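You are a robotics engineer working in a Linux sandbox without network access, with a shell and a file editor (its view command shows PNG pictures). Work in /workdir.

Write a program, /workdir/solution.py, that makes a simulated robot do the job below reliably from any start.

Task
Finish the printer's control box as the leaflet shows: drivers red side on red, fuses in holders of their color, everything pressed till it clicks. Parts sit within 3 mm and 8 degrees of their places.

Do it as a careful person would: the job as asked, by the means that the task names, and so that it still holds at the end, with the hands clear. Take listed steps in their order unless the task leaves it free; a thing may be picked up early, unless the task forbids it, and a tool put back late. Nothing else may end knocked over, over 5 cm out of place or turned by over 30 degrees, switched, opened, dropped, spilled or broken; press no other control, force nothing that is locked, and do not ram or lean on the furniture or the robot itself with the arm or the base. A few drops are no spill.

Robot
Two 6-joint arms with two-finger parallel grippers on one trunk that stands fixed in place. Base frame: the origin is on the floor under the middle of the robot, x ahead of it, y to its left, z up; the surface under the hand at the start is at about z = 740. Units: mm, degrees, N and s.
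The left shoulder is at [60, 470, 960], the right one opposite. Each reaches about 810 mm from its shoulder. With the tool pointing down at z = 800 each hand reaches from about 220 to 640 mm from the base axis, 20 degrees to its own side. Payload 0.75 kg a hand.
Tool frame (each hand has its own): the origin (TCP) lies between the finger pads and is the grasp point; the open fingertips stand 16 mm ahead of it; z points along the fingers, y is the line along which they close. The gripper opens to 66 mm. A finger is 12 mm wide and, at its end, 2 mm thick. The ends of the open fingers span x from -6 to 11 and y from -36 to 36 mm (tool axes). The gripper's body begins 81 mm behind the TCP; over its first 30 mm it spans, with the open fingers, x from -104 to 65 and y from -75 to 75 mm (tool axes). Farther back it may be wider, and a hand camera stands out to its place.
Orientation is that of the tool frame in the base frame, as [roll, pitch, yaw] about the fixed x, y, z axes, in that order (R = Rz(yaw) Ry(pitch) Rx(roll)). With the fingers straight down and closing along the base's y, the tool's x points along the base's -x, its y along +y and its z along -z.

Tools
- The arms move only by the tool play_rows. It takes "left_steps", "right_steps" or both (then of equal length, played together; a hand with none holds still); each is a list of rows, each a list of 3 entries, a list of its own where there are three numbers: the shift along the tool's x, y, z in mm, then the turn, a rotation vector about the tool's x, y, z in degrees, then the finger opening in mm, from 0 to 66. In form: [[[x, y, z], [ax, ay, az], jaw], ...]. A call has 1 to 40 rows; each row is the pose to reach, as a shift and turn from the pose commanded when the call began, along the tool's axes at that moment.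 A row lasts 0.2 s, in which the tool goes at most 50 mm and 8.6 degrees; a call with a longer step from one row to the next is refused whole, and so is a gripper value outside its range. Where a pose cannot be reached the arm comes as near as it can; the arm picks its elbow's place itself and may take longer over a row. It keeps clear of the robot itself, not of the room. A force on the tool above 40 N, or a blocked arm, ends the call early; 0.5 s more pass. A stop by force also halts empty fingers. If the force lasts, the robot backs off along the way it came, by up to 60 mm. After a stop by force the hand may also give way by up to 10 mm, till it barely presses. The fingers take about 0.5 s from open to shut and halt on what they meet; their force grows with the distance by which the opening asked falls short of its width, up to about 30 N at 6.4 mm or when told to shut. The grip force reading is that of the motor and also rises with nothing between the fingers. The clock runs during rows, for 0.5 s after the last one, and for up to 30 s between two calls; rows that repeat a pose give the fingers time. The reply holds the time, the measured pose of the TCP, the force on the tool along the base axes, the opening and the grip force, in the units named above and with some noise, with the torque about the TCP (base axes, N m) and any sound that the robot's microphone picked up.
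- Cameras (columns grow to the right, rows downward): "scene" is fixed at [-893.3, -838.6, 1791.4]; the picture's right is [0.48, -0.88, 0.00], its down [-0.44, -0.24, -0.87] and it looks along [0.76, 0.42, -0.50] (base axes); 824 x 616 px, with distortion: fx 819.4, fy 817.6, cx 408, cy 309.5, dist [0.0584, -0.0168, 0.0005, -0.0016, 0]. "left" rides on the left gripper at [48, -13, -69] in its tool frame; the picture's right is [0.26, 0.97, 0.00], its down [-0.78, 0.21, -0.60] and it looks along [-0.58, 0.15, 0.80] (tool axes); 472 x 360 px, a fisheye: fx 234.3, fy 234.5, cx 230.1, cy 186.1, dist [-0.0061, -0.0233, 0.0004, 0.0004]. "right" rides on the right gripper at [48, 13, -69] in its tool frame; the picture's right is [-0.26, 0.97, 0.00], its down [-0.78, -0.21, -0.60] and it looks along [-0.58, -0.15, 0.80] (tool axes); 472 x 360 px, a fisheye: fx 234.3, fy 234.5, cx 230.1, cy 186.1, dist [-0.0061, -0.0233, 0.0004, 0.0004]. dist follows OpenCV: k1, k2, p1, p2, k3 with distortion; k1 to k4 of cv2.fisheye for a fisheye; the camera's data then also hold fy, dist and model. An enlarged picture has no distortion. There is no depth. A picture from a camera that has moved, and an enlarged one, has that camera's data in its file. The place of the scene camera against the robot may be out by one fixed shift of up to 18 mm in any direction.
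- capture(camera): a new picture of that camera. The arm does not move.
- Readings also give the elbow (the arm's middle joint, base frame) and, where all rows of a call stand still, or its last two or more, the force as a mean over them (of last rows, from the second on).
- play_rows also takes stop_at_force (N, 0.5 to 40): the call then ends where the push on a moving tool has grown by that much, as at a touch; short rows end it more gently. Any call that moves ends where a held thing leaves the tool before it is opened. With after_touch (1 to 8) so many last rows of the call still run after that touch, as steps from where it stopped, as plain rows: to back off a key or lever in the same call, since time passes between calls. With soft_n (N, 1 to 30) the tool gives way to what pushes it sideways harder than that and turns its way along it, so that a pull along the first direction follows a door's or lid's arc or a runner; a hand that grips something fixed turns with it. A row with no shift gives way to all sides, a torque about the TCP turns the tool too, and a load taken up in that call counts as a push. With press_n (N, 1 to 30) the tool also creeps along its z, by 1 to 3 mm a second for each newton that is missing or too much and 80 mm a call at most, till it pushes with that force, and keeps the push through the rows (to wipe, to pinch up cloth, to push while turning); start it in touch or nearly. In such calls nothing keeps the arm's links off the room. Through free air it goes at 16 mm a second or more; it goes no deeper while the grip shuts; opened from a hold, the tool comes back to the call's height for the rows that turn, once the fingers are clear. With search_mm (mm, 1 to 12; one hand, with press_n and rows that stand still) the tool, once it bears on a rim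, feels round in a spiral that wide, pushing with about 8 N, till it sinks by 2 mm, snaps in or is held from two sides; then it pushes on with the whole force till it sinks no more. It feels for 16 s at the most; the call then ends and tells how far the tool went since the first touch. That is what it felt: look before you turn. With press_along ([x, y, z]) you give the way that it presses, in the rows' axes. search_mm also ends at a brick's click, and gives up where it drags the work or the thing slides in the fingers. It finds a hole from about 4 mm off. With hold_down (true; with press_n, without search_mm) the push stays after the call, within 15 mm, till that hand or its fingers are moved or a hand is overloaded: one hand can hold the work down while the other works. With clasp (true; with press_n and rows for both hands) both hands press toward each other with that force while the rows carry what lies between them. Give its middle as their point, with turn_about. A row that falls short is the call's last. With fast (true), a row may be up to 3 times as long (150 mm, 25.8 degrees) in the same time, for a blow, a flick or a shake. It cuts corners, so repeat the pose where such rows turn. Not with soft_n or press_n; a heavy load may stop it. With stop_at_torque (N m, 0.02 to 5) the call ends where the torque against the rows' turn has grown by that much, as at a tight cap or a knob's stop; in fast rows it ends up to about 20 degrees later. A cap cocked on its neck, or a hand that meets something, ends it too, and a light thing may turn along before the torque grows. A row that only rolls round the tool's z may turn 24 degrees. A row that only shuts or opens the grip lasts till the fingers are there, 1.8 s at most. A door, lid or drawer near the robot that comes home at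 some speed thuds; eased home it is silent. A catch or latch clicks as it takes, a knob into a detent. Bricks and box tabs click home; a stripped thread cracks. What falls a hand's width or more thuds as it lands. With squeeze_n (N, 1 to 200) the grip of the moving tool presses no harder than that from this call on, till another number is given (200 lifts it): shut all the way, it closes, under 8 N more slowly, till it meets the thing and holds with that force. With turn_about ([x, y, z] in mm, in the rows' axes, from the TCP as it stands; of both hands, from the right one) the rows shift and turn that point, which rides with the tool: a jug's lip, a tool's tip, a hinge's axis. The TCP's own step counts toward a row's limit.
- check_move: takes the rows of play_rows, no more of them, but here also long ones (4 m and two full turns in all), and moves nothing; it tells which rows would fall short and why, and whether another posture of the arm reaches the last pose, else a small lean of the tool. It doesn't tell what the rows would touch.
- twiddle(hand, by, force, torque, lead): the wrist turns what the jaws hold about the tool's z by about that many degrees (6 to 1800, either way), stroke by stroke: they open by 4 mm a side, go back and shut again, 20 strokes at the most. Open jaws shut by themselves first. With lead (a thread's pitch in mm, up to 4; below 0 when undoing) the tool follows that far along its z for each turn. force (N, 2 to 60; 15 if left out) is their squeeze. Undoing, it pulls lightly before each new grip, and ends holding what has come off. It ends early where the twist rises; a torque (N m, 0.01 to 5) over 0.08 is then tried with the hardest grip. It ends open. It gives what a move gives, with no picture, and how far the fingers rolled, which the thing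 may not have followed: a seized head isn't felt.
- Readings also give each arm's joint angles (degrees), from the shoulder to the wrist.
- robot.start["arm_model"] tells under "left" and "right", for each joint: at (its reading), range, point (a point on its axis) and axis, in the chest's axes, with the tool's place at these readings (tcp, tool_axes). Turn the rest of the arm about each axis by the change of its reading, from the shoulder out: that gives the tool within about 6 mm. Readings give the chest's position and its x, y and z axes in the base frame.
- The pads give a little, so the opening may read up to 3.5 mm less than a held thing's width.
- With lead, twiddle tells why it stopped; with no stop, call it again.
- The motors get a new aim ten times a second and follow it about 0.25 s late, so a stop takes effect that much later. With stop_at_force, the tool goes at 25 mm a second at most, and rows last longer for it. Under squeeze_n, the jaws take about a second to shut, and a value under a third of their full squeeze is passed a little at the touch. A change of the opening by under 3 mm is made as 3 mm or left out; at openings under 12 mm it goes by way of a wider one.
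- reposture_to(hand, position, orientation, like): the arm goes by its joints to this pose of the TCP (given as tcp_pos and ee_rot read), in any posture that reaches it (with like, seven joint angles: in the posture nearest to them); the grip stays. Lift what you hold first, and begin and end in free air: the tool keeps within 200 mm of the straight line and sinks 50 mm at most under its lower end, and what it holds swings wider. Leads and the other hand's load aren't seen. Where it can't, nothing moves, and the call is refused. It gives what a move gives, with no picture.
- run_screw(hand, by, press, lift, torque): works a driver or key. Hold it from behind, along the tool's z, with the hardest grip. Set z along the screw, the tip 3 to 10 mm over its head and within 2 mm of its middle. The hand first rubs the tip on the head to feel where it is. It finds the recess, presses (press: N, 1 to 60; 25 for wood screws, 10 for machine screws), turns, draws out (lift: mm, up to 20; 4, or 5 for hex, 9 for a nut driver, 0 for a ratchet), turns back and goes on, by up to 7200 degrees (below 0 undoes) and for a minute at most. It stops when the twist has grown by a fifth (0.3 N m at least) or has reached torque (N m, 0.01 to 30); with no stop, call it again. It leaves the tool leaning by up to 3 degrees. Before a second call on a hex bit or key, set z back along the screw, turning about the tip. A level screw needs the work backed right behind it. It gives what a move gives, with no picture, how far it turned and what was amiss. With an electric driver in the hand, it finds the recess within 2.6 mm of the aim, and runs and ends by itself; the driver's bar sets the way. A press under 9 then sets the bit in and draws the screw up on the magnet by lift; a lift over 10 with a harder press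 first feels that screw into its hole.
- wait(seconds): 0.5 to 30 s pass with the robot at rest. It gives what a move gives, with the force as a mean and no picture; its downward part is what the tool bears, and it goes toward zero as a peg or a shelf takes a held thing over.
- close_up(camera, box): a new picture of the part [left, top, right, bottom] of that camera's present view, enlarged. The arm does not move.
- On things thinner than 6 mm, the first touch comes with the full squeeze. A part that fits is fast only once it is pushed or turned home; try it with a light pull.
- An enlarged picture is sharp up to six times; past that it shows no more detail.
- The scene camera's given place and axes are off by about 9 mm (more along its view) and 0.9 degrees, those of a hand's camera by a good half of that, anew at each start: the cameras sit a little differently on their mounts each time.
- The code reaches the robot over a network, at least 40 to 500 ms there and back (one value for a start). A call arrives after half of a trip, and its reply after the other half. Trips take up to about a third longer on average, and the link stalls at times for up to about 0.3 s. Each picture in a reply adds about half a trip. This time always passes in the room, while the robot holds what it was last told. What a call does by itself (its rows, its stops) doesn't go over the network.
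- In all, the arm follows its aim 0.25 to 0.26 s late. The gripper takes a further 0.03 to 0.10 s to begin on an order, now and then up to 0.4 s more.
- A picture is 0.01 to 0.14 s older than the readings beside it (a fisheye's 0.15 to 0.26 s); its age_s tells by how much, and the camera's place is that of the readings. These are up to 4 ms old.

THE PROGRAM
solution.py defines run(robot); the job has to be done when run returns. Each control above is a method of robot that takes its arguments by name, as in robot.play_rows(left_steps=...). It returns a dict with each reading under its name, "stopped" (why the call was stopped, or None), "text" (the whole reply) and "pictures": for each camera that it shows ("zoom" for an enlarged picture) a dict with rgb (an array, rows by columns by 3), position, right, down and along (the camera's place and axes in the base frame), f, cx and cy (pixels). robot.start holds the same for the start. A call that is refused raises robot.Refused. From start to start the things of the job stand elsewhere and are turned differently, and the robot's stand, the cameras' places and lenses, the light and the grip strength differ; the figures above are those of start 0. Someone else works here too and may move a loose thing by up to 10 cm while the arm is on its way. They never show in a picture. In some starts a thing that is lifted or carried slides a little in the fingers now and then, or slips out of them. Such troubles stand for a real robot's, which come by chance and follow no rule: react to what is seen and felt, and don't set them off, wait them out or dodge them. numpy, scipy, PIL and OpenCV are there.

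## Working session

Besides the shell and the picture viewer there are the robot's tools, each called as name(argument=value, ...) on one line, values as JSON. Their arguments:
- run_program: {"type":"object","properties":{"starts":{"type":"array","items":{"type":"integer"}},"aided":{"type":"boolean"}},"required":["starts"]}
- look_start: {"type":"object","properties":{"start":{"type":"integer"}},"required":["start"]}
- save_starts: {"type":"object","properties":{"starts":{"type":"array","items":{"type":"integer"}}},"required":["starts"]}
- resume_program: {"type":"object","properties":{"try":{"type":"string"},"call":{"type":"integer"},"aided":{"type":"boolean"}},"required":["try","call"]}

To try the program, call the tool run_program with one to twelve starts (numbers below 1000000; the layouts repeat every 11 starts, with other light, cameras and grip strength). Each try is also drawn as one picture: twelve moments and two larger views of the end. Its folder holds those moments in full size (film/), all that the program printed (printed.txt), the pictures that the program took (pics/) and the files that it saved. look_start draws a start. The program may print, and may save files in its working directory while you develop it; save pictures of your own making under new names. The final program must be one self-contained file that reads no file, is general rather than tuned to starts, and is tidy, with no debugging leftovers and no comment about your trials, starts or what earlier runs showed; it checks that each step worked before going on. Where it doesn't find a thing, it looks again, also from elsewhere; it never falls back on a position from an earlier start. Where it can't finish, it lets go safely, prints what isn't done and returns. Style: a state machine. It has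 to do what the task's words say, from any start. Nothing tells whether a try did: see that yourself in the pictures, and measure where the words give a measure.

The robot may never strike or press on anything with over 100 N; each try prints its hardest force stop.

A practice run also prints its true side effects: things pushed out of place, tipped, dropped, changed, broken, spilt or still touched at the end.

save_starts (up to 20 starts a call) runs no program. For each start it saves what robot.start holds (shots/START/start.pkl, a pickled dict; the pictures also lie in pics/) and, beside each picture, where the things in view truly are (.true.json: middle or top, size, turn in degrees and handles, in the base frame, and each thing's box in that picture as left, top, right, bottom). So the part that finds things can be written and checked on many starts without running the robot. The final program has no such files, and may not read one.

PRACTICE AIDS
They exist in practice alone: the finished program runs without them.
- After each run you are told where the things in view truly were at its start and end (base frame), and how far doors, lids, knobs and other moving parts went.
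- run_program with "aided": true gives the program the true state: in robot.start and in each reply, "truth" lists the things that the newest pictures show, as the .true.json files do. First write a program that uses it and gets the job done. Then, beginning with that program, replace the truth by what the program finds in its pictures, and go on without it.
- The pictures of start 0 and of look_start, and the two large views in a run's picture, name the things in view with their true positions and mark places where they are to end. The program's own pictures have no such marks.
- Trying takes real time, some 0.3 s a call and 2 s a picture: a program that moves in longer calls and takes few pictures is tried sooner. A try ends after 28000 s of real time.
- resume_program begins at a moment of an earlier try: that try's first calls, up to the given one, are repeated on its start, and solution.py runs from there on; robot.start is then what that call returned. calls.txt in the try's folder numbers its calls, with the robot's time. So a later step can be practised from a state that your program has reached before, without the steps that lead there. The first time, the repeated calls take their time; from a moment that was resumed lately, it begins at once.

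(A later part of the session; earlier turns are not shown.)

```bash
cd /workdir; sed -n 268,346p src/g_job.py
```

```text
        if min(score, seen_score) < SEEN - 0.12:
            raise Trouble("the box can't be made out")
        box.pose, self.discord = pose, 0.6 * (pose - seen)[:3, 3]
        views[1].move(pose @ inverse(seen))
        guesses = [shift(*aside) @ part.pose for aside in 2.5 * np.r_[np.eye(3), -np.eye(3)]]
        views = [view.behind(box.shape, box.pose) for view in views]
        pose, score = best_fit(part.shape, part.pose, guesses, views, LOOSE)
        return pose if self.link.clicked else part.kind.right_way(pose, views), score

    def sight_cover(self, cover):
        """The cover hides most of the box, so the helper alone watches both, from where it saw all of the box."""
        helper, box = self.planner.helper, self.bench.box
        view = helper.close_up((cover.middle + box.middle) / 2, 140, self.screens(helper, box, cover))
        pose, score = follow(cover.shape, cover.pose, view, 8, 2)
        box.pose = fit(box.shape, box.pose, [view.behind(cover.shape, pose)], FLAT, (3, 2, 1.2, 1.2))[0]
        return pose, score

    def measure_seating(self, part):
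        """See where a part is that is held over its seat or stands on it. Gives its shift and turn from there."""
        fitter = self.planner.fitter
        if part is fitter.load:
            part.pose = fitter.pose @ fitter.hold
        pose, score = self.sight_cover(part) if part.kind is COVER_KIND else self.sight_part(part)
        if score < SEEN - 0.15:
            raise Trouble(f"the {part.kind.name} can't be made out")
        part.pose = pose
        if part is fitter.load:
            fitter.hold = inverse(fitter.pose) @ pose
        miss = gap(self.bench.box.pose @ self.seat, pose)
        if pose[2, 2] < 0 or (abs(miss[5]) > 90 and part.kind is DRIVER_KIND):
            raise Trouble(f"the {part.kind.name} is the wrong way round")
        return miss * (1, 1, 1, 1, 1, part.kind is not KNOB_KIND)

    # States

    def wake(self):
        """Find out where the cameras sit on the hands."""
        for hand in self.hands:
            hand.settle()
        for hand in self.hands:
            for pose in self.lookouts(hand)[::-1]:
                self.go_alone(hand, pose)
                if hand.calibrate_camera():
                    break
        return self.search

    def search(self):
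        """Look for what is missing, the large things first."""
        small = [RACK_KIND, KNOB_KIND, *FUSE_KINDS.values(), DRIVER_KIND]
        for group in ([BOX_KIND], [COVER_KIND], small) if self.calibrated else ([BOX_KIND],):
            for scan, hand, pose in self.search_plan(group is small):
                wanted = [kind for kind in group if kind in self.missing()]
                if set(wanted) <= {RACK_KIND}:
                    break
                hampered = hand.load and (group is small or hand.load.shape.large)
                if pose is not None and not hampered:
                    self.go_alone(hand, pose)
                    scan(hand, wanted)
        box, clue = self.bench.box, self.clue
        if box and not self.calibrated:
            return self.calibrate
        if not box or not self.parts():
            self.troubles += 4
            self.bench.depth = FULL_DEPTH
            print(f"Not found: {', '.join(kind.name for kind in self.missing())}.")
        else:
            self.clue = None
        by_the_box = box and clue is not None and length((clue - box.middle)[:2]) < 160
        stuck = not self.parts() or self.grasp is None
        return self.make_room if stuck and by_the_box and not self.holder else self.choose

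    def calibrate(self):
        """Look at the box from several sides with each hand, and learn from that how the arms err."""
        box, sightings, misfits = self.bench.box, [], []
        for hand in sorted(self.hands, key=lambda hand: length(box.middle - hand.shoulder)):
            visited, wanted = [], len(sightings) + 4

            def sameness(pose):
                return -min([length(hand.joints(pose) - q) for q in visited] + [110]) / 15
```

```bash
cd /workdir; cat src/f_plan.py
```

```text
# ---------------------------------------------------------------------------------------------
# Planning: each choice is the cheapest of many candidates, checked for reach and for room
# ---------------------------------------------------------------------------------------------

STANDOFF = 45       # from where a hand looks at what it is about to grip
HOVER = 60          # and from where it looks at the spot on which it is about to set its load
EASY_REACH = 535    # from the shoulder, with the fingers straight down


@dataclass(eq=False)
class Grasp:
    hand: Hand
    thing: Thing
    use: str            # "fit", "pass", "move" or "pull"
    grip: Grip
    pose: np.ndarray
    hold: np.ndarray    # the thing's pose in the hand, once the fingers have squared it
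    opening: float


def cheapest(options, more):
    """Of (cost, option) pairs, the one that is cheapest with the further costs that `more` yields for it."""
    least, best = np.inf, None
    for cost, option in sorted(options, key=lambda pair: pair[0]):
        if cost >= least:
            break
        for cost in itertools.accumulate(more(option), initial=cost):
            if cost >= least:
                break
        else:
            least, best = cost, option
    return least, best


def crowding(hull, scene, least, ample):
    """A cost from 0 to 3 for having less than ample room; infinite under the least."""
    room = clearance(hull, scene)
    return np.inf if room < least else 3 * max(ample - room, 0) / (ample - least)


def beyond_reach(hand, point):
    return max(length((point - hand.shoulder)[:2]) - EASY_REACH, 0)


def on_table(shape, pose):
    """The pose raised or lowered till the shape just touches the table."""
    return shift(z=TABLE - carry(pose, shape.corners)[:, 2].min()) @ pose


def backed(pose, distance):
    return pose @ shift(z=-distance)


class Planner:
    def __init__(self, bench, hands):
        self.bench, self.hands = bench, hands
        self.fitter, self.helper = hands
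        self.random = np.random.default_rng(0)
        self.unrest = 0.1   # how much chance counts in a choice; more after a failure

    def other(self, hand):
        return self.hands[hand is self.hands[0]]

    def chance(self):
        return self.random.uniform(0, self.unrest)

    def assign_roles(self):
        """Make that arm the fitter with which the least has to be moved about."""
        def work(hands):
            self.fitter, self.helper = hands
            box = self.bench.box
            parts = [thing for thing in self.bench.things if thing.kind not in (BOX_KIND, RACK_KIND)]
            cost = sum(min(beyond_reach(self.taker(part.pose), part.middle) / 35, 3) for part in parts)
            if self.overreach(box.pose) > 30:
                cost += self.slide()[0] + self.grasp(self.fitter, box, "pull")[0] / 2
            return cost

        self.fitter, self.helper = min(self.hands, self.hands[::-1], key=work)

    def route(self, hand, goal):
        """A path that rises as far as is needed, crosses over, and comes down on the goal."""
        scene = self.bench.obstacles() + [TABLE_TOP] + self.other(hand).solids(without=[hand.load])

        def room(path):
            return min(clearance(hand.bulk(q), scene) for q in path)

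        start, end = hand.angles, hand.joints(goal)
        at_ends = min(room([start]), room([end]), 12)
        options = []
        for back, lift in itertools.product((0, 70), (0, 25, 50, 80, 120, 170, 230)):
            low, high = (hand.joints(shift(-back, 0, lift) @ pose) for pose in (hand.pose, goal))
            low, high = np.clip((low, high), np.min((start, end, LOWEST), 0), np.max((start, end, HIGHEST), 0))
            rising, across, sinking = hand.sweep(start, low), hand.sweep(low, high), hand.sweep(high, end)
            spare = room(across)
            if room(rising + sinking) > at_ends - 4 and spare > 3:
                options.append((spare, rising[1:] + across[1:] + sinking[1:] if back + lift else across[1:]))
                if spare > min(8 + 4 * len(across), 32):
                    break
        if not options:
            raise Trouble(f"no free way for the {hand.side} hand")
        return max(options, key=lambda option: option[0])[1]

    # Looking

    def vantage(self, hand, targets, distances, tilts, dislike=lambda pose: 0, screens=()):
        """A pose from which the hand's camera sees these points past the screens."""
        point, sight = np.mean(targets, 0), unit(np.array([-0.24, 0.05 * hand.outward, 0.95]))
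        scene = self.bench.obstacles() + [TABLE_TOP, *screens]
        options = []
        for yaw, tilt, distance in self.random.uniform(*np.transpose([(-110, 110), tilts, distances]), (700, 3)):
            attitude = pointing(heading(point - hand.shoulder) + yaw, tilt)
            pose = placed(attitude, point - carry(attitude, hand.camera[:3, 3] + sight * distance))
            options.append((hand.strain(pose) + dislike(pose) + self.chance(), pose))

        def more(pose):
            eye = carry(pose, hand.camera[:3, 3])
            hidden = cast(scene, eye, unit(targets - eye))[0] < length(targets - eye) - 2
            yield 8 * hidden.mean()
            yield crowding(hand.bulk(hand.joints(pose)), scene, 18, 40)

        return cheapest(options, more)[1]

    def watch(self, part, seated):
        """A pose from which the helper sees the fitter put a part on its seat: near, low and across."""
        fitter, helper, seat = self.fitter, self.helper, seated[:3, 3]
        low = fitter.joints(shift(z=part.kind.entry) @ seated @ inverse(fitter.hold))
        foot = carry(shift(z=4) @ seated, part.shape.points[part.shape.points[:, 2] < 4])
        foot = np.r_[foot, seat + lattice(*[(-45, -25, 25, 45)] * 2, [6])]
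        own_sight = unit(seat - carry(fitter.pose_at(low), fitter.camera[:3, 3]))

        def dislike(pose):
            sight = seat - carry(pose, helper.camera[:3, 3])
            along_row = abs(unit(sight * (1, 1, 0)) @ self.bench.box.pose[:3, 0]) - 0.72
            askance = 10 * abs(along_row) if part.shape.large else 25 * max(along_row, 0)
            parallax = 1 - abs(unit(sight) @ own_sight)
            return length(sight) / 80 - 4 * parallax + 8 * abs(unit(sight)[2] + 0.6) + askance

        screens = fitter.solids(without=[] if part.shape.large else [part]) + fitter.solids(low, [part])
        return self.vantage(helper, foot, (110 + 1.3 * part.shape.radius, 400), (20, 60), dislike, screens)

    # Gripping

    def passing(self, hand, thing, hold):
        """(cost, grasp in the thing's frame) for each way in which the fitter can take it from this hold."""
        giver = [(gripper(round(thing.kind.grips[0].width), hand.outward), inverse(hold))]
        ways = []
        for grip, spare in itertools.product(thing.kind.fitting, (16, 12, 9)):
            for pose in grip.from_above():
                grasp = Grasp(self.fitter, thing, "fit", grip, pose, inverse(pose), grip.width + spare)
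                hull = np.vstack([self.fitter.hull(backed(pose, back), grasp.opening) for back in (0, 10)])
                tips = hull[:, 3] < 3
                spread = np.degrees(np.arccos(np.clip(pose[:3, 2] @ hold[2, :3], -1, 1)))
                cost = crowding(hull[tips], giver, 0.8, 2.5) + crowding(hull[~tips], giver, 8, 25)
                if np.isfinite(cost) and spread < 155:
                    ways.append((cost + max(spread - 115, 0) / 15 + (16 - spare) / 3.5, grasp))
        return ways

    def holds(self, thing, use):
        """(cost, grip, hand pose, the same if square to the thing, skew) for each way to close on a thing."""
        if use == "fit":
            for grip in thing.kind.fitting:
                for pose in grip.from_above():
                    yield 0, grip, thing.pose @ pose, thing.pose @ pose, 0
            return
        floor = carry(thing.pose, thing.shape.corners)[:, 2].min() + 0.5
        skews = {"pull": (-10, 0, 10), "pass": range(-36, 37, 12), "move": range(-48, 49, 12)}[use]
        offsets = [(0, 0), (0, 0.5)]
        if use == "move":
            offsets += [(0, 1.3), (0, 2.2), *itertools.product((-0.2, 0.2, -0.45, 0.45), (0, 0.5, 1.3))]
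        for grip in thing.kind.grips:
            line, at = thing.pose[:3, :3] @ grip.axis, shift(*carry(thing.pose, grip.centre))
            if abs(line[2]) > 0.65 or (use == "pass" and not grip.firm):
                continue
            across = unit(np.cross(line, UP)) * thing.shape.radius
            for way, tilt in itertools.product((line, -line), range(-48, 49, 8)):
                square = turn(z=heading(way) - 90) @ turn(x=heading((length(way[:2]), way[2]))) @ pointing(0, tilt)
                square = square @ shift(z=grip.depth)
                lowest = carry(at @ square, lattice((-5, 5), (-grip.width / 2, grip.width / 2), [0]))[:, 2].min()
                skewed = [(skew, turn(z=skew) @ square) for skew in skews]
                for aside, shallow in offsets:
                    raised = shift(*aside * across + UP * (max(floor - lowest, 0) + shallow * grip.depth)) @ at
                    cost = abs(tilt) / 30 + 2 * shallow + 7 * abs(aside) + 4 * (not grip.firm)
                    for skew, pose in skewed:
                        yield cost + (skew / 12) ** 2, grip, raised @ pose, raised @ square, skew

    def grasp(self, hand, thing, use, dislike=lambda grasp: 0):
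        """The best grasp of a thing by this hand for this use, as (cost, grasp)."""
        others = self.bench.obstacles(thing)
        scene, options = others + [(thing.shape, thing.pose)], []
        for cost, grip, pose, square, skew in self.holds(thing, use):
            for spare in (14, 7) if length(carry(pose, WRIST) - hand.shoulder) < STRETCH else ():
                opening = min(grip.width + spare + min(abs(skew) / 3, 8), 66)
                grasp = Grasp(hand, thing, use, grip, pose, inverse(square) @ thing.pose, opening)
                options.append((cost + 7 / spare + self.chance(), grasp))

        def more(grasp):
            yield hand.strain(grasp.pose) + dislike(grasp)
            pad = carry(grasp.pose, (0, -grasp.opening, -2))
            yield 0 if use != "move" or thing.shape.cast(thing.pose, pad, grasp.pose[None, :3, 1])[0] < 99 else np.inf
            yield hand.strain(backed(grasp.pose, STANDOFF)) / 2
            hull = np.vstack([hand.hull(backed(grasp.pose, back), grasp.opening) for back in (0, 8, 20, STANDOFF)])
            yield crowding(hull, scene, 0.5, 4)
            yield crowding(hull[hull[:, 3] > 3], scene + [TABLE_TOP], 6, 20)
            hull = np.vstack([hand.hull(grasp.pose, gape) for gape in np.linspace(grasp.grip.width, grasp.opening, 5)])
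            yield 3 * crowding(hull[hull[:, 3] < 1], others, -0.3, 3)
            if use == "pass":
                yield min((cost for cost, _ in self.passing(hand, thing, grasp.hold)), default=np.inf)
            if use == "fit":
                yield self.seating(thing, grasp.hold)[0]

        return cheapest(options, more)

    def next_grasp(self, things):
        """How to go on with one of these parts: fit it, hand it over, or else bring it nearer."""
        ways = [(0, self.fitter, "fit"), (1, self.helper, "pass"), *((9, hand, "move") for hand in self.hands)]
        least, best = np.inf, None
        for (extra, hand, use), thing in itertools.product(ways, things):
            if use == "move" and hand is self.taker(thing.pose) and not beyond_reach(hand, thing.middle):
                extra += 10
            if extra < least and (use == "move" or hand is self.taker(thing.pose)):
                cost, grasp = self.grasp(hand, thing, use)
                if cost + extra < least:
                    least, best = cost + extra, grasp
        return best

    def taker(self, pose):
        """The hand that has to pick up a part which lies so."""
        return self.fitter if pose[2, 2] > 0.9 else self.helper

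    # Carrying

    def seating(self, thing, hold):
        """The best turn of a held part on the present step's seat, as (cost, pose on the box)."""
        box, seat = self.bench.box, self.bench.steps[0][1]
        options = []
        for yaw in thing.kind.turns:
            pose = box.pose @ seat @ turn(z=yaw) @ inverse(hold)
            options.append((self.fitter.strain(pose) + self.fitter.strain(shift(z=60) @ pose), seat @ turn(z=yaw)))
        return min(options, key=lambda option: option[0])

    def meeting(self, hand):
        """Where to hand a part over, low above the bare table: (giver's pose, fitter's grasp on the part)."""
        fitter, scene = self.fitter, self.bench.obstacles()
        ways = {}
        for cost, grasp in sorted(self.passing(hand, hand.load, hand.hold), key=lambda way: -way[0]):
            both = np.r_[hand.hull(shift()), fitter.hull(hand.hold @ grasp.pose, grasp.opening)]
            ways[grasp.pose.tobytes()] = cost + self.seating(hand.load, grasp.hold)[0], grasp, both
        options, now = [], hand.angles
        bounds = np.transpose([(260, 560), (-280, 280), (-70, 70), (15, 90), (-20, 20), (0, 2), (0, 1)])
        for x, y, yaw, tilt, lean, flip, rise in self.random.uniform(*bounds, (4000, 7)):
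            attitude = pointing(heading((x, y) - hand.shoulder[:2]) + yaw, tilt) @ turn(z=lean + 180 * int(flip))
            for cost, grasp, both in ways.values():
                height = max(24 - (both[:, :3] @ attitude[2, :3] - both[:, 3]).min(), 40) + 90 * rise ** 3
                cost += height / 20 + max(360 - x, 0) / 50 + self.chance()
                options.append((cost, (shift(x, y, TABLE + height) @ attitude, grasp)))

        def more(option):
            giver, taker = option[0], option[0] @ hand.hold @ option[1].pose
            yield hand.strain(giver)
            yield fitter.strain(taker) + fitter.strain(backed(taker, STANDOFF + 20)) / 2
            yield np.abs(hand.joints(giver) - now).max() / 150
            yield crowding(np.array([[*giver[:2, 3], TABLE + 10, 0]]), scene, 15, 60)
            hulls = [fitter.bulk(fitter.joints(backed(taker, back))) for back in (0, STANDOFF + 20)]
            hulls += [hand.bulk(hand.joints(giver)), hand.hull(backed(giver, STANDOFF))]
            yield crowding(np.vstack(hulls), scene, 12, 30) + crowding(np.vstack(hulls), [TABLE_TOP], 15, 22)

        return cheapest(options, more)[1]

    def placing(self, hand):
        """The load's pose on the table: the usual one, unless the hand is much more upright in another."""
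        kind, shape, options = hand.load.kind, hand.load.shape, []
        for (rank, attitude), yaw in itertools.product(enumerate(kind.placings or kind.rests), kind.turns):
            lying = on_table(shape, attitude @ turn(z=yaw) @ shift(*-shape.middle))
            pose = lying @ inverse(hand.hold)
            hull = hand.hull(pose, hand.width + 14)
            room = (hull[:, 2] - hull[:, 3])[hull[:, 3] > 3].min() - TABLE
            options.append((pose[2, 2] + max(1 - room / 8, 0) + 0.4 * (rank > 0), lying))
        return min(options, key=lambda option: option[0])[1]

    def spot(self, hand, keep_free):
        """A hand pose that sets the load down where it can be taken well."""
        shape, lying = hand.load.shape, self.placing(hand)
        scene, options = self.bench.obstacles() + list(keep_free), []
        taker = self.taker(lying)
        for x, y, yaw in self.random.uniform((225, -520, 0), (620, 520, 360), (4000, 3)):
            pose = shift(x, y) @ turn(z=yaw) @ lying
            cost = beyond_reach(taker, pose[:3, 3]) / 12 + length(pose[:3, 3] - hand.pose[:3, 3]) / 400
            options.append((cost + max(320 - x, 0) / 80, pose))

        def more(pose):
            yield max(hand.strain(shift(z=height) @ pose @ inverse(hand.hold)) for height in (0, HOVER))
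            hull = np.vstack([hand.hull(backed(pose @ inverse(hand.hold), back), hand.width + 14) for back in (0, 30)])
            under = solid_hull(shape, pose) * (1, 1, 0, 0) + (0, 0, TABLE + 3, 0)
            edge = max(215 - under[:, 0].min(), 0) / 5
            yield crowding(hull, scene, 8, 22) + crowding(under, scene, 8, 40) + edge

        pose = cheapest(options, more)[1]
        return None if pose is None else pose @ inverse(hand.hold)

    # Sliding the box

    def overreach(self, pose):
        """By how much the farthest seat of a box at this pose is beyond the fitter's easy reach."""
        return max(beyond_reach(self.fitter, (pose @ seat)[:3, 3]) for _, seat in self.bench.steps)

    def track(self, way):
        """The box at places all along a slide."""
        box = self.bench.box
        return [(box.shape, shift(*way * share) @ box.pose) for share in np.linspace(0, 1, 2 + int(length(way) / 25))]

    def in_the_way(self, way):
        track, box = self.track(way), self.bench.box
        blockers = []
        for thing in self.bench.things:
            hull = solid_hull(thing.shape, shift(z=20) @ thing.pose)
            if thing is not box and clearance(hull, track[1:]) < min(14, clearance(hull, track[:1]) - 2):
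                blockers.append(thing)
        return blockers

    def slide(self, least=20):
        """(cost, way) to slide the box: toward the fitter's shoulder, as the arm is weak to the side."""
        box, options = self.bench.box, []
        inward = unit((self.fitter.shoulder - box.middle) * (1, 1, 0))
        for veer, distance in lattice(range(-24, 25, 8), range(least, 260, 10)):
            way = carry(turn(z=veer), inward) * distance
            cost = self.overreach(shift(*way) @ box.pose) / 8 + abs(veer) / 16 + distance / 100
            if carry(shift(*way) @ box.pose, BOX.corners)[:, 0].min() > 240:
                options.append((cost + self.chance(), way))

        def more(way):
            yield sum({RACK_KIND: np.inf, COVER_KIND: 5}.get(thing.kind, 2) for thing in self.in_the_way(way))

        return cheapest(options, more)
```

```bash
cd /workdir; cat src/e_bench.py; cat src/a_geometry.py
```

```text
# ---------------------------------------------------------------------------------------------
# The things of the job
# ---------------------------------------------------------------------------------------------

X, Y, Z = np.eye(3)


@dataclass(eq=False)
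class Grip:
    """A way to take hold of a thing, in its own frame."""
    centre: tuple       # the point between the pads
    axis: np.ndarray    # the line along which they close
    width: float
    depth: float        # how far the fingertips reach past the centre
    firm: bool = True   # fit for handing over, and not only for a short carry

    def from_above(self):
        """The two hand poses that take this grip along the thing's own vertical."""
        return [shift(*self.centre) @ pointing(heading(self.axis) + side) @ shift(z=self.depth) for side in (90, -90)]


@dataclass(eq=False)
class Kind:
    name: str
    shape: Shape
    paints: tuple           # the colours that give it away from afar
    rests: tuple            # the attitudes in which it can lie
    grips: tuple = ()       # for picking it up
    fitting: tuple = ()     # for pressing it home
    placings: tuple = ()    # how to set it down so that it comes to lie well, if not just at rest
    twin: np.ndarray = None     # the turn after which it looks much the same, but doesn't fit
    turns: tuple = (0,)     # about its vertical, under which it fits as well
    entry: float = 0.0      # how far above its seat it begins to go in
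    play: float = 0.0       # how far off it may be there
    snug: float = 0.0       # how far above its seat the catch begins to resist

    def attitudes(self):
        return [turn(z=yaw) @ rest for rest in self.rests for yaw in range(0, 360, 12)]

    def right_way(self, pose, views, margin=0.03):
        """A pose found in these views, or its look-alike if they speak for that."""
        return pose if self.twin is None else likelier(self.shape, pose, self.twin, views, margin)


BOX_KIND = Kind("box", BOX, ("green",), (turn(),), grips=(
    *(Grip((x, y, 53), Y, depth, 3) for x, y, _, depth, _, _ in FITTINGS if y == DRIVER_SEATS[0][1]),
    *(Grip((x, y, 53), X, 16.85, 3) for x, y, _ in DRIVER_SEATS),
    *(Grip((x, -31, 53), Y, 23.6, 3) for x in (-50, -33, -16)),
    Grip((-33, -31, 53), X, 53.6, 3)))
DRIVER_KIND = Kind(
    "driver", DRIVER, ("black", "white", "red", "gold"),
    (turn(y=-103.6), turn(y=103.6), turn(x=104), turn(x=-104), turn(), turn(x=180)),
    grips=(Grip((0, 0, 2.3), Y, 20.4, 7), Grip((0, 0, 2.3), X, 15.2, 7), Grip((0, 0, 5.8), Z, 22.6, 7, False)),
    fitting=(Grip((0, 0, 12), X, 9, 3.5), Grip((0, 0, 12), Y, 14, 3.5)),
    twin=turn(z=180), entry=5.5, play=1.0, snug=1.2)
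FLAT_FUSE, STANDING_FUSE = turn(y=-88), (turn(x=180), turn(), turn(x=90))
FUSE_KINDS = {
    paint: Kind(
        f"{paint} fuse", shape, (paint,), (FLAT_FUSE, *STANDING_FUSE),
        grips=(Grip((0, 0, 4), Y, 18.4, 3), Grip((0, 0, 4), X, 4.9, 4), Grip((0, 0, 3), Z, 19.2, 3, False)),
        fitting=(Grip((0, 0, 8), X, 5.9, 4),),
        placings=(FLAT_FUSE, *(turn(y=lean) @ rest for rest in STANDING_FUSE for lean in (-35, 35))),
        twin=shift(z=12.6) @ turn(x=180), turns=(0, 180), entry=6.6, play=1.3, snug=4.2)
    for paint, shape in FUSES.items()
}
COVER_KIND = Kind(
    "cover", COVER, ("teal",), (turn(),),
    grips=(Grip((0, 3, 49), Y, 30, 6, False),), fitting=(Grip((0, 3, 49), Y, 30, 7),),
    entry=12, play=1.5, snug=4)
KNOB_GRIPS = tuple(Grip((0, 0, 9), turn(z=yaw)[:3, 0], 24.4, 4) for yaw in range(0, 180, 30))
KNOB_KIND = Kind(
    "knob", KNOB, ("orange",), (turn(), turn(x=180), turn(x=90)),
    grips=(*KNOB_GRIPS, Grip((0, 0, 9), Z, 18, 5, False)), fitting=KNOB_GRIPS,
    twin=shift(z=18) @ turn(x=180), turns=tuple(range(0, 360, 20)), entry=9, play=1.3, snug=2.5)
RACK_KIND = Kind("rack", RACK, ("white",), (turn(),))

# The leaflet's steps in their order: what goes where on the box.
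STEPS = [
    *((DRIVER_KIND, shift(*seat)) for seat in DRIVER_SEATS),
    *((FUSE_KINDS[paint], shift(*seat)) for paint, seat in FUSE_SEATS.items()),
    (COVER_KIND, shift(*COVER_SEAT)),
    (KNOB_KIND, shift(*SHAFT, COVER_TOP + 1)),
]


class Thing:
    def __init__(self, kind, pose, shape):
        self.kind, self.pose, self.shape = kind, pose, shape

    @property
    def middle(self):
        return carry(self.pose, self.shape.middle)

    @property
    def top(self):
        """Four points just above the thing."""
        low, high = self.shape.corners.min(0), self.shape.corners.max(0)
        return carry(self.pose, lattice(*0.7 * np.c_[low, high][:2], [min(high[2], 60) + 2]))


class Bench:
    """What is known to lie on the table, and the steps that are left."""

    def __init__(self):
        self.things, self.steps = [], list(STEPS)
        self.fitted = []        # the steps that are done
        self.missed = []        # things that were not found again, to be kept clear of till they are
        self.depth = FREE_DEPTH     # how far out to look and to reach

    def all(self, kind):
        return [thing for thing in self.things if thing.kind is kind]

    @property
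    def box(self):
        return next(iter(self.all(BOX_KIND)), None)

    @property
    def closed(self):
        return any(kind is COVER_KIND for kind, _ in self.fitted)

    @property
    def deck(self):
        """The height of the face on which a thing comes to lie that falls on the box."""
        return COVER_TOP if self.closed else BOARD_TOP

    @property
    def fixtures(self):
        return [STAND, (FAR_END, shift(self.depth, 0, TABLE) @ turn(y=15))]

    def bears(self, shape, pose):
        """Whether a small part at this pose lies on the box."""
        if shape.large or not self.box:
            return False
        x, y, z = carry(inverse(self.box.pose) @ pose, shape.middle)
        return abs(x) < 93 and abs(y) < 63 and z > self.deck - 6

    def surfaced(self, shape, pose, eye):
        """A part that seems sunk into the box is truly nearer to the eye. Gives its pose there."""
        if not self.bears(shape, pose):
            return pose
        sunk = self.box.pose[2, 3] + self.deck - carry(pose, shape.corners)[:, 2].min()
        back = eye - carry(pose, shape.middle)
        return shift(*back * np.clip(sunk, 0, 5) / back[2]) @ pose

    def assembly(self, without=None):
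        """The shape of the box with the parts that are fitted."""
        return Shape(BOX.solids + [(carry(step[1], rings), paint) for step in self.fitted if step is not without
                                   for rings, paint in step[0].shape.solids])

    def seat_under(self, kind, pose):
        """The present step's seat, turned to suit, if such a part at this pose stands in it or on its rim."""
        due = self.box and self.steps and kind is self.steps[0][0]
        for yaw in kind.turns if due else ():
            seat = self.steps[0][1] @ turn(z=yaw)
            miss = gap(self.box.pose @ seat, pose)
            if length(miss[:2]) < 6 and miss[2] < kind.entry + 3 and length(miss[3:]) < 13:
                return seat
        return None

    def is_fitted(self, kind, pose):
        """Whether such a part, seen at this pose, is just one of those that are fitted."""
        seats = [self.box.pose @ seat for other, seat in self.fitted if other is kind and self.box]
        return pose[2, 2] > 0.9 and any(length((pose - seat)[:2, 3]) < 12 for seat in seats)

    def paints(self, kind):
        return COVER_KIND.paints if kind is BOX_KIND and self.closed else kind.paints

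    def missing(self, *held):
        wanted = Counter([BOX_KIND, RACK_KIND, *(kind for kind, _ in self.steps)])
        return list(wanted - Counter(thing.kind for thing in self.things + list(held)))

    def scene(self, *without):
        return [(thing.shape, thing.pose) for thing in self.things if thing not in without]

    def obstacles(self, *without):
        return self.scene(*without) + [(thing.shape, thing.pose) for thing in self.missed] + self.fixtures

    def add(self, thing):
        self.things.append(thing)
        if thing.kind not in self.missing():
            self.missed = [other for other in self.missed if other.kind is not thing.kind]

    def miss(self, thing):
        self.things.remove(thing)
        self.missed += [thing] if thing.shape.large else []

    def fit(self, part):
        """The present step is done with this part."""
        self.things.remove(part)
        self.fitted.append(self.steps.pop(0))
        self.box.shape, self.depth = self.assembly(), FREE_DEPTH

    def unfit(self, step):
        """This step has to be done again, before the others."""
        self.fitted = [other for other in self.fitted if other is not step]
        self.steps.insert(0, step)
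        self.box.shape = self.assembly()


"""Finishes the printer's control box: stepper drivers, fuses, cover and knob.

The arms reach straight down only near their shoulders, and the small parts lie on their sides.
So the box is slid to where one arm (the fitter) reaches all of it, and the other arm (the helper)
picks each part up and hands it over upright. Every fine move is measured with the hand cameras,
by fitting a solid model to the picture. Lengths are in mm, angles in degrees, forces in N.
"""
import contextlib
import copy
import functools
import itertools
from collections import Counter
from dataclasses import dataclass

import cv2
import numpy as np
from scipy.optimize import least_squares
from scipy.spatial.transform import Rotation

# ---------------------------------------------------------------------------------------------
# Poses, as 4 x 4 matrices
# ---------------------------------------------------------------------------------------------


def shift(x=0.0, y=0.0, z=0.0):
    pose = np.eye(4)
    pose[:3, 3] = x, y, z
    return pose


def turn(x=0.0, y=0.0, z=0.0):
    """The pose turned by this rotation vector."""
    pose = np.eye(4)
    pose[:3, :3] = cv2.Rodrigues(np.radians(np.array([x, y, z], float)))[0]
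    return pose


def inverse(pose):
    back = np.eye(4)
    back[:3, :3] = pose[:3, :3].T
    back[:3, 3] = -pose[:3, 3] @ pose[:3, :3]
    return back


def carry(pose, points):
    return np.asarray(points, float) @ pose[:3, :3].T + pose[:3, 3]


def placed(pose, position):
    """The same orientation at another position."""
    moved = pose.copy()
    moved[:3, 3] = position
    return moved


def gap(start, end):
    """Shift and rotation vector from one pose to another, in the axes of the first."""
    step = inverse(start) @ end
    return np.r_[step[:3, 3], Rotation.from_matrix(step[:3, :3]).as_rotvec(degrees=True)]


def nudge(step):
    return shift(*step[:3]) @ turn(*step[3:])


def heading(vector):
    return np.degrees(np.arctan2(vector[1], vector[0]))


def length(vector):
    return np.linalg.norm(vector, axis=-1)


def pointing(yaw, tilt=0.0):
    """Hand orientation: fingers down, camera side away from `yaw`, tips leaning toward it."""
    return turn(z=yaw) @ turn(y=180 - tilt)
```

```bash
cd /workdir; ls runs | grep 049; for s in 127 130; do d=$(ls -d runs/*049*$s* 2>/dev/null | head -1); echo "== $d"; ls $d; grep -v "^ " $d/printed.txt | head -50; done
```

```text
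049_start123
049_start124
049_start125
049_start126
049_start127
049_start128
049_start129
049_start130
== runs/049_start127
calls.txt
film
film.png
log.txt
marks
ov
pics
printed.txt
rec
solution.py
c126 audit: the driver has left its seat
c262 align: the right hand has lost the driver
c328 align: the right hand has lost the driver
c531 audit: the box is not where it was
c544 audit: the yellow fuse has left its seat
c569 hand_over: the yellow fuse can't be handed over as it is held
c571 hand_over: the yellow fuse can't be handed over as it is held
c594 hand_over: the yellow fuse can't be handed over as it is held
c596 hand_over: the yellow fuse can't be handed over as it is held
c618 hand_over: the yellow fuse can't be handed over as it is held
c620 hand_over: the yellow fuse can't be handed over as it is held
c639 hand_over: the yellow fuse can't be handed over as it is held
c641 hand_over: the yellow fuse can't be handed over as it is held
c663 hand_over: the yellow fuse can't be handed over as it is held
c665 hand_over: the yellow fuse can't be handed over as it is held
c686 hand_over: the yellow fuse can't be handed over as it is held
c688 hand_over: the yellow fuse can't be handed over as it is held
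c711 hand_over: the yellow fuse can't be handed over as it is held
c713 hand_over: the yellow fuse can't be handed over as it is held
c734 hand_over: the yellow fuse can't be handed over as it is held
c736 hand_over: the yellow fuse can't be handed over as it is held
c758 hand_over: the yellow fuse can't be handed over as it is held
c760 hand_over: the yellow fuse can't be handed over as it is held
c784 hand_over: the yellow fuse can't be handed over as it is held
end c796 left 3 catches 5 real 3165
== runs/049_start130
calls.txt
film
film.png
log.txt
marks
ov
pics
printed.txt
rec
solution.py
c80 pick: the driver is not where it was
c128 release: the right hand stopped: stopped in row 14 (right hand): the held thing left the tool; the commanded pose is now the measured one
c238 hand_over: the driver can't be handed over as it is held
c240 hand_over: the driver can't be handed over as it is held
c270 align: the right hand has lost the driver
c373 align: the right hand has lost the driver
c524 release: the box has come in the way
c531 offer: the yellow fuse can't reach its seat as it is held
c533 offer: the yellow fuse can't reach its seat as it is held
c535 offer: the yellow fuse can't reach its seat as it is held
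c622 hand_over: the yellow fuse can't be handed over as it is held
c624 hand_over: the yellow fuse can't be handed over as it is held
c627 set_down: the left hand stopped: stopped in row 1 (left hand): the held thing left the tool; the commanded pose is now the measured one
c675 hand_over: the yellow fuse can't be handed over as it is held
c677 hand_over: the yellow fuse can't be handed over as it is held
c698 hand_over: the yellow fuse can't be handed over as it is held
c700 hand_over: the yellow fuse can't be handed over as it is held
c725 hand_over: the yellow fuse can't be handed over as it is held
c727 hand_over: the yellow fuse can't be handed over as it is held
c750 hand_over: the yellow fuse can't be handed over as it is held
c752 hand_over: the yellow fuse can't be handed over as it is held
c774 hand_over: the yellow fuse can't be handed over as it is held
c776 hand_over: the yellow fuse can't be handed over as it is held
c798 hand_over: the yellow fuse can't be handed over as it is held
c800 hand_over: the yellow fuse can't be handed over as it is held
c822 hand_over: the yellow fuse can't be handed over as it is held
end c834 left 3 catches 5 real 3319
```

```bash
cd /workdir; cat dev/fake.py; cat src/d_arm.py
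```

```text
"""offline: load a mark with a kinematic-only link"""
import wrap,prog as P,numpy as np,dbg
from dbg import brief
class Stop(Exception): pass
class Fake:
    def __init__(s): s.clicked=False;s.catches=99;s.moves=[]
    def call(s,n,**a):
        if n in('close_up','capture'): raise Stop
        return dict(stopped=None,text='')
def mark(run,n):
    L=Fake();job,st,k,L.latest=wrap.load('/workdir/runs/%s/marks/%d.pkl'%(run,n),L)
    wrap.upgrade(job)
    def play(h,path,jaw=None,rest=0):
        h.jaw=h.jaw if jaw is None else jaw
        L.moves.append((h,h.angles,list(path)))
        if len(path):
            h.aim=path[-1];X=h.forward(h.aim)@P.inverse(P.TIP)
            L.latest[h.side+'_tcp_pos']=X[:3,3];L.latest[h.side+'_ee_rot']=P.Rotation.from_matrix(X[:3,:3]).as_euler('xyz',degrees=True)
        if not h.load: L.latest[h.side+'_grip_width']=h.jaw
    P.Hand.play=play
    return job,st,L
wrap.log=lambda *a:None
# ---------------------------------------------------------------------------------------------
# The arms
# ---------------------------------------------------------------------------------------------

TIP = shift(3.1, 0, 16.5)       # from the TCP to the hand's frame
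WRIST = (-3.1, 0, -216.3)       # the middle of the wrist in the hand's frame
UPPER_ARM, FOREARM, STRETCH = np.hypot(60, 300), 300.0, 599.0
LOWEST = np.array([-120, -100, 8, -120, 14, -166])
HIGHEST = np.array([120, 68, 172, 120, 121, 166])
STIFFNESS = np.array([43, 265, 227, 10.9, 37, 10.4])    # of the joints, in N m a radian
FRICTION = np.array([0.33, 0.8, 0.55, 0.7, 0.5, 0.7])   # how far each trails its aim
SAG = np.array([0, -0.45, 0.1, 0, 0, 0])
UP = np.array([0.0, 0.0, 1.0])


class Trouble(Exception):
    """A step did not work."""


def lattice(*axes):
    return np.stack(np.meshgrid(*axes), -1).reshape(-1, len(axes))


@functools.lru_cache
def gripper_hull(opening, outward):
    """Points on the gripper in the hand's frame, each with the radius that it stands for."""
    groups = []
    for back in (0, 3, 6, 10, 15, 22, 30, 40, 55, 75):
        share = min(back / 40, 1.4)
        across = opening / 2 + np.array([4 * share, 1.6 + 17.8 * share])
        along = np.linspace(-5 - 14.6 * share, 5 + 7.8 * share, 4)
        groups.append((lattice(along, np.r_[across, -across], [-back]), 0.04 * back))
    groups.append((lattice((36, 53), (-10 - 13 * outward, 10 - 13 * outward), (-79, -92)), 9))
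    groups.append((lattice(np.linspace(-97, 52, 8), np.linspace(-66, 66, 7), [-107]), 14))
    groups.append((lattice((-95, -45, 5, 50), (-64, 0, 64), (-140,)), 22))
    groups.append((lattice([0], [0], (-180, -216)), 50))
    return np.concatenate([np.c_[points, [radius] * len(points)] for points, radius in groups])


class Link:
    """The robot, and what it last reported."""

    def __init__(self, robot):
        self.robot, self.latest = robot, robot.start
        self.clicked = False    # whether a catch was heard to take
        self.catches = 0        # how many were heard to take, less those that were heard to let go

    def call(self, name, **arguments):
        try:
            reply = getattr(self.robot, name)(**arguments)
        except self.robot.Refused as refusal:
            raise Trouble(f"{name} was refused: {refusal}") from None
        if "left_tcp_pos" in reply:
            self.latest = reply
        heard = str(reply.get("heard"))
        taken, freed = heard.count("snap") + heard.count("click"), heard.count("pop")
        self.clicked = (self.clicked or taken > 0) and not freed
        self.catches += taken - freed
        return reply


class Hand:
    """One arm. Joint angles are as the motors count them; poses are where the hand truly is."""

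    def __init__(self, link, side):
        self.link, self.side, self.outward = link, side, 1 if side == "left" else -1
        self.shoulder = np.add(link.latest["arm_model"][side]["point"][1], link.latest["chest position"])
        self.error = np.zeros(12)   # offsets of the joints, then of the hand on the wrist
        self.aim, self.jaw = self.angles, min(self.width, 66.0)
        self.adrift = True          # whether the aim is only guessed, as after a stop
        self.lags = {}              # how far the joints trailed, by the ways in which they moved
        self.slack = SAG            # how far they trailed when the hand last came to rest in free air
        self.load = self.hold = self.held_width = None  # the thing in the fingers, and its pose there
        picture = link.latest["pictures"][side]
        self.lens = {key: value for key, value in picture.items() if key != "rgb"}
        axes = Rotation.from_matrix(np.transpose([picture[key] for key in ("right", "down", "along")]))
        self.camera = inverse(self.pose) @ shift(*picture["position"]) @ turn(*axes.as_rotvec(degrees=True))
        self.home = shift(self.shoulder[0] + 250, self.shoulder[1] * 0.9, TABLE + 260) @ pointing(0)

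    # Readings

    @property
    def width(self):
        return self.link.latest[f"{self.side}_grip_width"]

    @property
    def angles(self):
        reading = self.link.latest
        rotation = Rotation.from_euler("xyz", reading[f"{self.side}_ee_rot"], degrees=True)
        return self.solve(shift(*reading[f"{self.side}_tcp_pos"]) @ turn(*rotation.as_rotvec(degrees=True)) @ TIP)

    @property
    def pose(self):
        return self.pose_at(self.angles)

    @property
    def slipped(self):
        return self.load is not None and self.width < self.held_width * 0.5

    # Kinematics

    def elbow(self, q):
        return shift(*self.shoulder) @ turn(z=q[0]) @ turn(y=q[1]) @ shift(60, 0, 300) @ turn(y=q[2] - 90)

    def forward(self, q):
        wrist = self.elbow(q) @ shift(FOREARM) @ turn(x=q[3]) @ turn(y=q[4]) @ turn(x=q[5]) @ turn(y=90)
        return wrist @ shift(*np.negative(WRIST))

    def reach_for(self, wrist):
        """The first three angles, which bring the wrist to this point or as near as they can."""
        way = wrist - self.shoulder
        span = np.clip(length(way), 100, STRETCH)
        raised, bend = np.degrees(np.arccos([
            (UPPER_ARM ** 2 + span ** 2 - FOREARM ** 2) / (2 * UPPER_ARM * span),
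            (UPPER_ARM ** 2 + FOREARM ** 2 - span ** 2) / (2 * UPPER_ARM * FOREARM)]))
        crank = heading((300, 60))
        return np.array([heading(way), heading((way[2], length(way[:2]))) - raised - crank, 180 + crank - bend])

    def solve(self, pose):
        arm = self.reach_for(carry(pose, WRIST))
        m = inverse(turn(z=arm[0]) @ turn(y=arm[1] + arm[2] - 90)) @ pose @ turn(y=-90)
        wrist = np.arctan2(m[1, 0], -m[2, 0]), np.arccos(np.clip(m[0, 0], -1, 1)), np.arctan2(m[0, 1], m[0, 2])
        return np.r_[arm, np.degrees(wrist)]

    def pose_at(self, q, error=None):
        error = self.error if error is None else error
        return self.forward(q + error[:6]) @ nudge(error[6:])

    def joints(self, pose):
        return self.solve(pose @ inverse(nudge(self.error[6:]))) - self.error[:6]

    def strain(self, pose):
        """How awkward a pose is for this arm: 0 if easy, infinite if out of its reach."""
        if not 230 < length(carry(pose, WRIST) - self.shoulder) < STRETCH - 4:
            return np.inf
        q = self.joints(pose)
        room = np.minimum(q - LOWEST, HIGHEST - q)
        if room.min() < 0:
            return np.inf
        tight = np.maximum(1 - room / (10, 5, 45, 40, 12, 20), 0)
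        return tight @ (1, 1, 3, 1, 2, 3) + abs(q[3]) / 100 + abs(q[5]) / 300

    # The room that the arm takes up

    def hull(self, pose, opening=None):
        points = gripper_hull(round(self.width if opening is None else opening), self.outward)
        return np.c_[carry(pose, points[:, :3]), points[:, 3]]

    def bulk(self, q):
        """The hull together with the forearm and the load."""
        pose, forearm = self.pose_at(q), carry(self.elbow(q), lattice(np.linspace(0, FOREARM, 6), [0], [0]))
        load = [solid_hull(self.load.shape, pose @ self.hold)] if self.load else []
        return np.vstack([self.hull(pose), np.c_[forearm, [45] * 6], *load])

    def solids(self, q=None, without=()):
        q = self.angles if q is None else q
        pose = self.pose_at(q)
        load = [(self.load.shape, pose @ self.hold)] if self.load not in (None, *without) else []
        return [(gripper(round(self.width), self.outward), pose), (FOREARM_SHAPE, self.elbow(q)), *load]

    # Paths, as lists of joint angles

    def straight(self, start, end, step=12.0):
        way = gap(start, end)
        rows = int(max(length(way[:3]) / step, length(way[3:]) / 3))
        return [self.joints(start @ nudge(way * share)) for share in np.linspace(0, 1, 2 + rows)[1:]]

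    def sweep(self, start, end):
        """The wrist goes straight while its own joints turn evenly."""
        first, last = (carry(self.forward(q), WRIST) for q in (start, end))
        rows = int(max(length(last - first) / 30, np.abs(end - start)[3:].max() / 6))
        return [np.r_[self.reach_for(first + (last - first) * share), (start + (end - start) * share)[3:]]
                for share in np.linspace(0, 1, 2 + rows)]

    # Moving

    def play(self, path, jaw=None, rest=0):
        """Aim at each set of angles in turn. Then stay there for `rest` more rows, and set the fingers."""
        aims = [self.aim]
        for q in path:
            step = gap(self.forward(aims[-1]), self.forward(q))
            aims += list(np.linspace(aims[-1], q, 2 + int(max(length(step[:3]) / 42, length(step[3:]) / 7.5)))[1:])
        jaw = self.jaw if jaw is None else float(np.clip(jaw, 0, 66))
        rows = [(q, self.jaw) for q in aims[1:]] + [(aims[-1], jaw)] * rest
        for first in range(0, len(rows), 40):
            batch, origin = rows[first:first + 40], self.forward(self.aim) @ inverse(TIP)
            steps = [[*gap(origin, self.forward(q) @ inverse(TIP)).reshape(2, 3).tolist(), gape] for q, gape in batch]
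            reply = self.link.call("play_rows", **{f"{self.side}_steps": steps})
            problem = reply["stopped"] or ("out of reach" in reply["text"] and "out of reach")
            self.aim, self.jaw = self.angles if problem else batch[-1][0], batch[-1][1]
            if problem:
                self.adrift = True
                raise Trouble(f"the {self.side} hand stopped: {problem}")
            if self.slipped:
                raise Trouble(f"the {self.side} hand has lost the {self.load.kind.name}")

    def settle(self):
        """If the aim is not known, command the pose that the hand is in. That is refused near the other hand."""
        if self.adrift:
            aim = self.angles + SAG
            pose = self.forward(aim) @ inverse(TIP)
            tilt = Rotation.from_matrix(pose[:3, :3]).as_euler("xyz", degrees=True)
            with contextlib.suppress(Trouble):
                self.link.call("reposture_to", hand=self.side, position=pose[:3, 3].tolist(), orientation=tilt.tolist())
                self.aim, self.adrift = aim, False

    def grip(self, jaw):
        self.play([], jaw, rest=5)

    def relax(self):
        """Stop pushing on whatever the hand touches."""
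        self.play([self.angles + self.slack], rest=2)

    def push(self, start, down, aside=0 * UP):
        """From the angles at which the hand touched, press down and to one side with these forces."""
        sideways = self.give(aside)
        sideways += np.tanh(sideways / 0.1) * FRICTION * (1, 0, 0, 1, 1, 0)
        self.play([start + self.slack + self.give(-down * UP) + sideways], rest=3)

    def glide(self, goal, step=5.0):
        """Go on straight from where the hand is. Joints that have no way to go are held still."""
        moving = np.abs(self.joints(goal) - self.angles) > 0.2
        lag = np.where(moving, self.aim - self.angles, self.slack * (0, 1, 1, 0, 1, 0))
        self.play([q + lag for q in self.straight(self.pose, goal, step)], rest=2)

    def draw(self, way, force=0.0):
        """Go straight by this vector, with a lead for the joints' friction and for a force against it."""
        path = self.straight(self.pose, shift(*way) @ self.pose, 8)
        lead = np.tanh((path[0] - self.angles) / 0.1) * FRICTION + SAG + self.give(force * unit(way))
        self.play([q + lead for q in path], rest=2)

    def line_up(self, goal, way, tolerance, tries=4):
        """Run up to a pose along `way`, again and again, till the aim makes up for the joints' friction."""
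        end = self.joints(goal)
        run = end - self.joints(shift(*-20 * way) @ goal)
        sense = np.where(run < -0.05, -1, 1)
        run = sense * np.maximum(np.abs(run), 2.8 * FRICTION)
        lag = self.lags.setdefault(tuple(sense), sense * FRICTION + SAG)
        for attempt in range(tries):
            self.play([end + lag - run * share for share in (1, 1, 1, 0.8, 0.6, 0.4, 0.2, 0.08, 0)], rest=2)
            lag += (end - self.angles).clip(-2, 2) * (0.6 if attempt else 0.9)
            self.slack = self.aim - self.angles
            miss, askew = self.pose[:3, 3] - goal[:3, 3], length(gap(goal, self.pose)[3:])
            if max(length(np.cross(miss, way)), abs(miss @ way) / 2, askew / 2) < tolerance:
                break

    def give(self, force):
        """By how much the joints' aims must lead for the fingertips to push with this force."""
        q = self.angles
        moves = np.array([self.forward(q + step)[:3, 3] - self.forward(q)[:3, 3] for step in 0.01 * np.eye(6)])
        return np.degrees(moves @ force / np.radians(0.01) / 1000 / STIFFNESS)

    # Looking

    def view(self, picture, screens):
        return View(picture, self.pose @ self.camera, [(fingers(round(self.width), 0.8), self.pose), *screens])

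    def overview(self, screens=()):
        return self.view(self.link.call("capture", camera=self.side)["pictures"][self.side], screens)

    def close_up(self, point, radius, screens=()):
        """An enlarged picture of what lies within `radius` of a point."""
        seen = carry(inverse(self.pose @ self.camera), point)
        half = np.clip(self.lens["f"] * np.arctan(radius / length(seen)), 30, 170)
        middle = np.clip(project(self.lens, seen), half, (472 - half, 360 - half))
        box = [float(edge) for edge in (*middle - half, *middle + half)]
        return self.view(self.link.call("close_up", camera=self.side, box=box)["pictures"]["zoom"], screens)

    def calibrate_camera(self):
        """Find from the sight of its own fingers where the camera sits on the hand. Tells whether that is sure."""
        view = View(self.overview().lens, self.camera)
        sight = unit(-view.eye)
        guesses = [shift(*sight * depth + (x, y, 0)) for x, y, depth in lattice((-6, 0, 6), (-6, 0, 6), (-9, 0, 9))]
        pose, score = best_fit(fingers(self.width), shift(), guesses, [view], (8, 8, 8, 0.6, 0.6, 0.6))
        if score > 0.5:
            self.camera = inverse(pose) @ self.camera
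        return score > 0.75


def calibrate_arms(hands, sightings):
    """Find the arms' errors from (hand, angles, pose in its frame) of one thing that stands on the table.

    Gives that thing's pose, and by how much each sighting still differs from it.
    """
    usual = np.tile([1, 0.8, 1, 2.5, 2, 3, 3, 3, 3, 0.6, 0.6, 0.6], 2)

    def standing(x):
        return shift(x[0], x[1], TABLE) @ turn(z=x[2])

    def gaps(x):
        errors = dict(zip(hands, x[3:].reshape(2, 12)))
        return np.array([gap(standing(x), hand.pose_at(q, errors[hand]) @ seen) for hand, q, seen in sightings])

    def misfit(x):
        return np.r_[(gaps(x) / (1, 1, 1.5, 0.35, 0.35, 0.35)).ravel(), x[3:] / usual]

    hand, q, seen = sightings[0]
    first = hand.pose_at(q) @ seen
    found = least_squares(misfit, np.r_[first[:2, 3], heading(first[:, 0]), np.zeros(24)], loss="soft_l1").x
    hands[0].error, hands[1].error = found[3:].reshape(2, 12)
    return standing(found), length(gaps(found)[:, :3])
```

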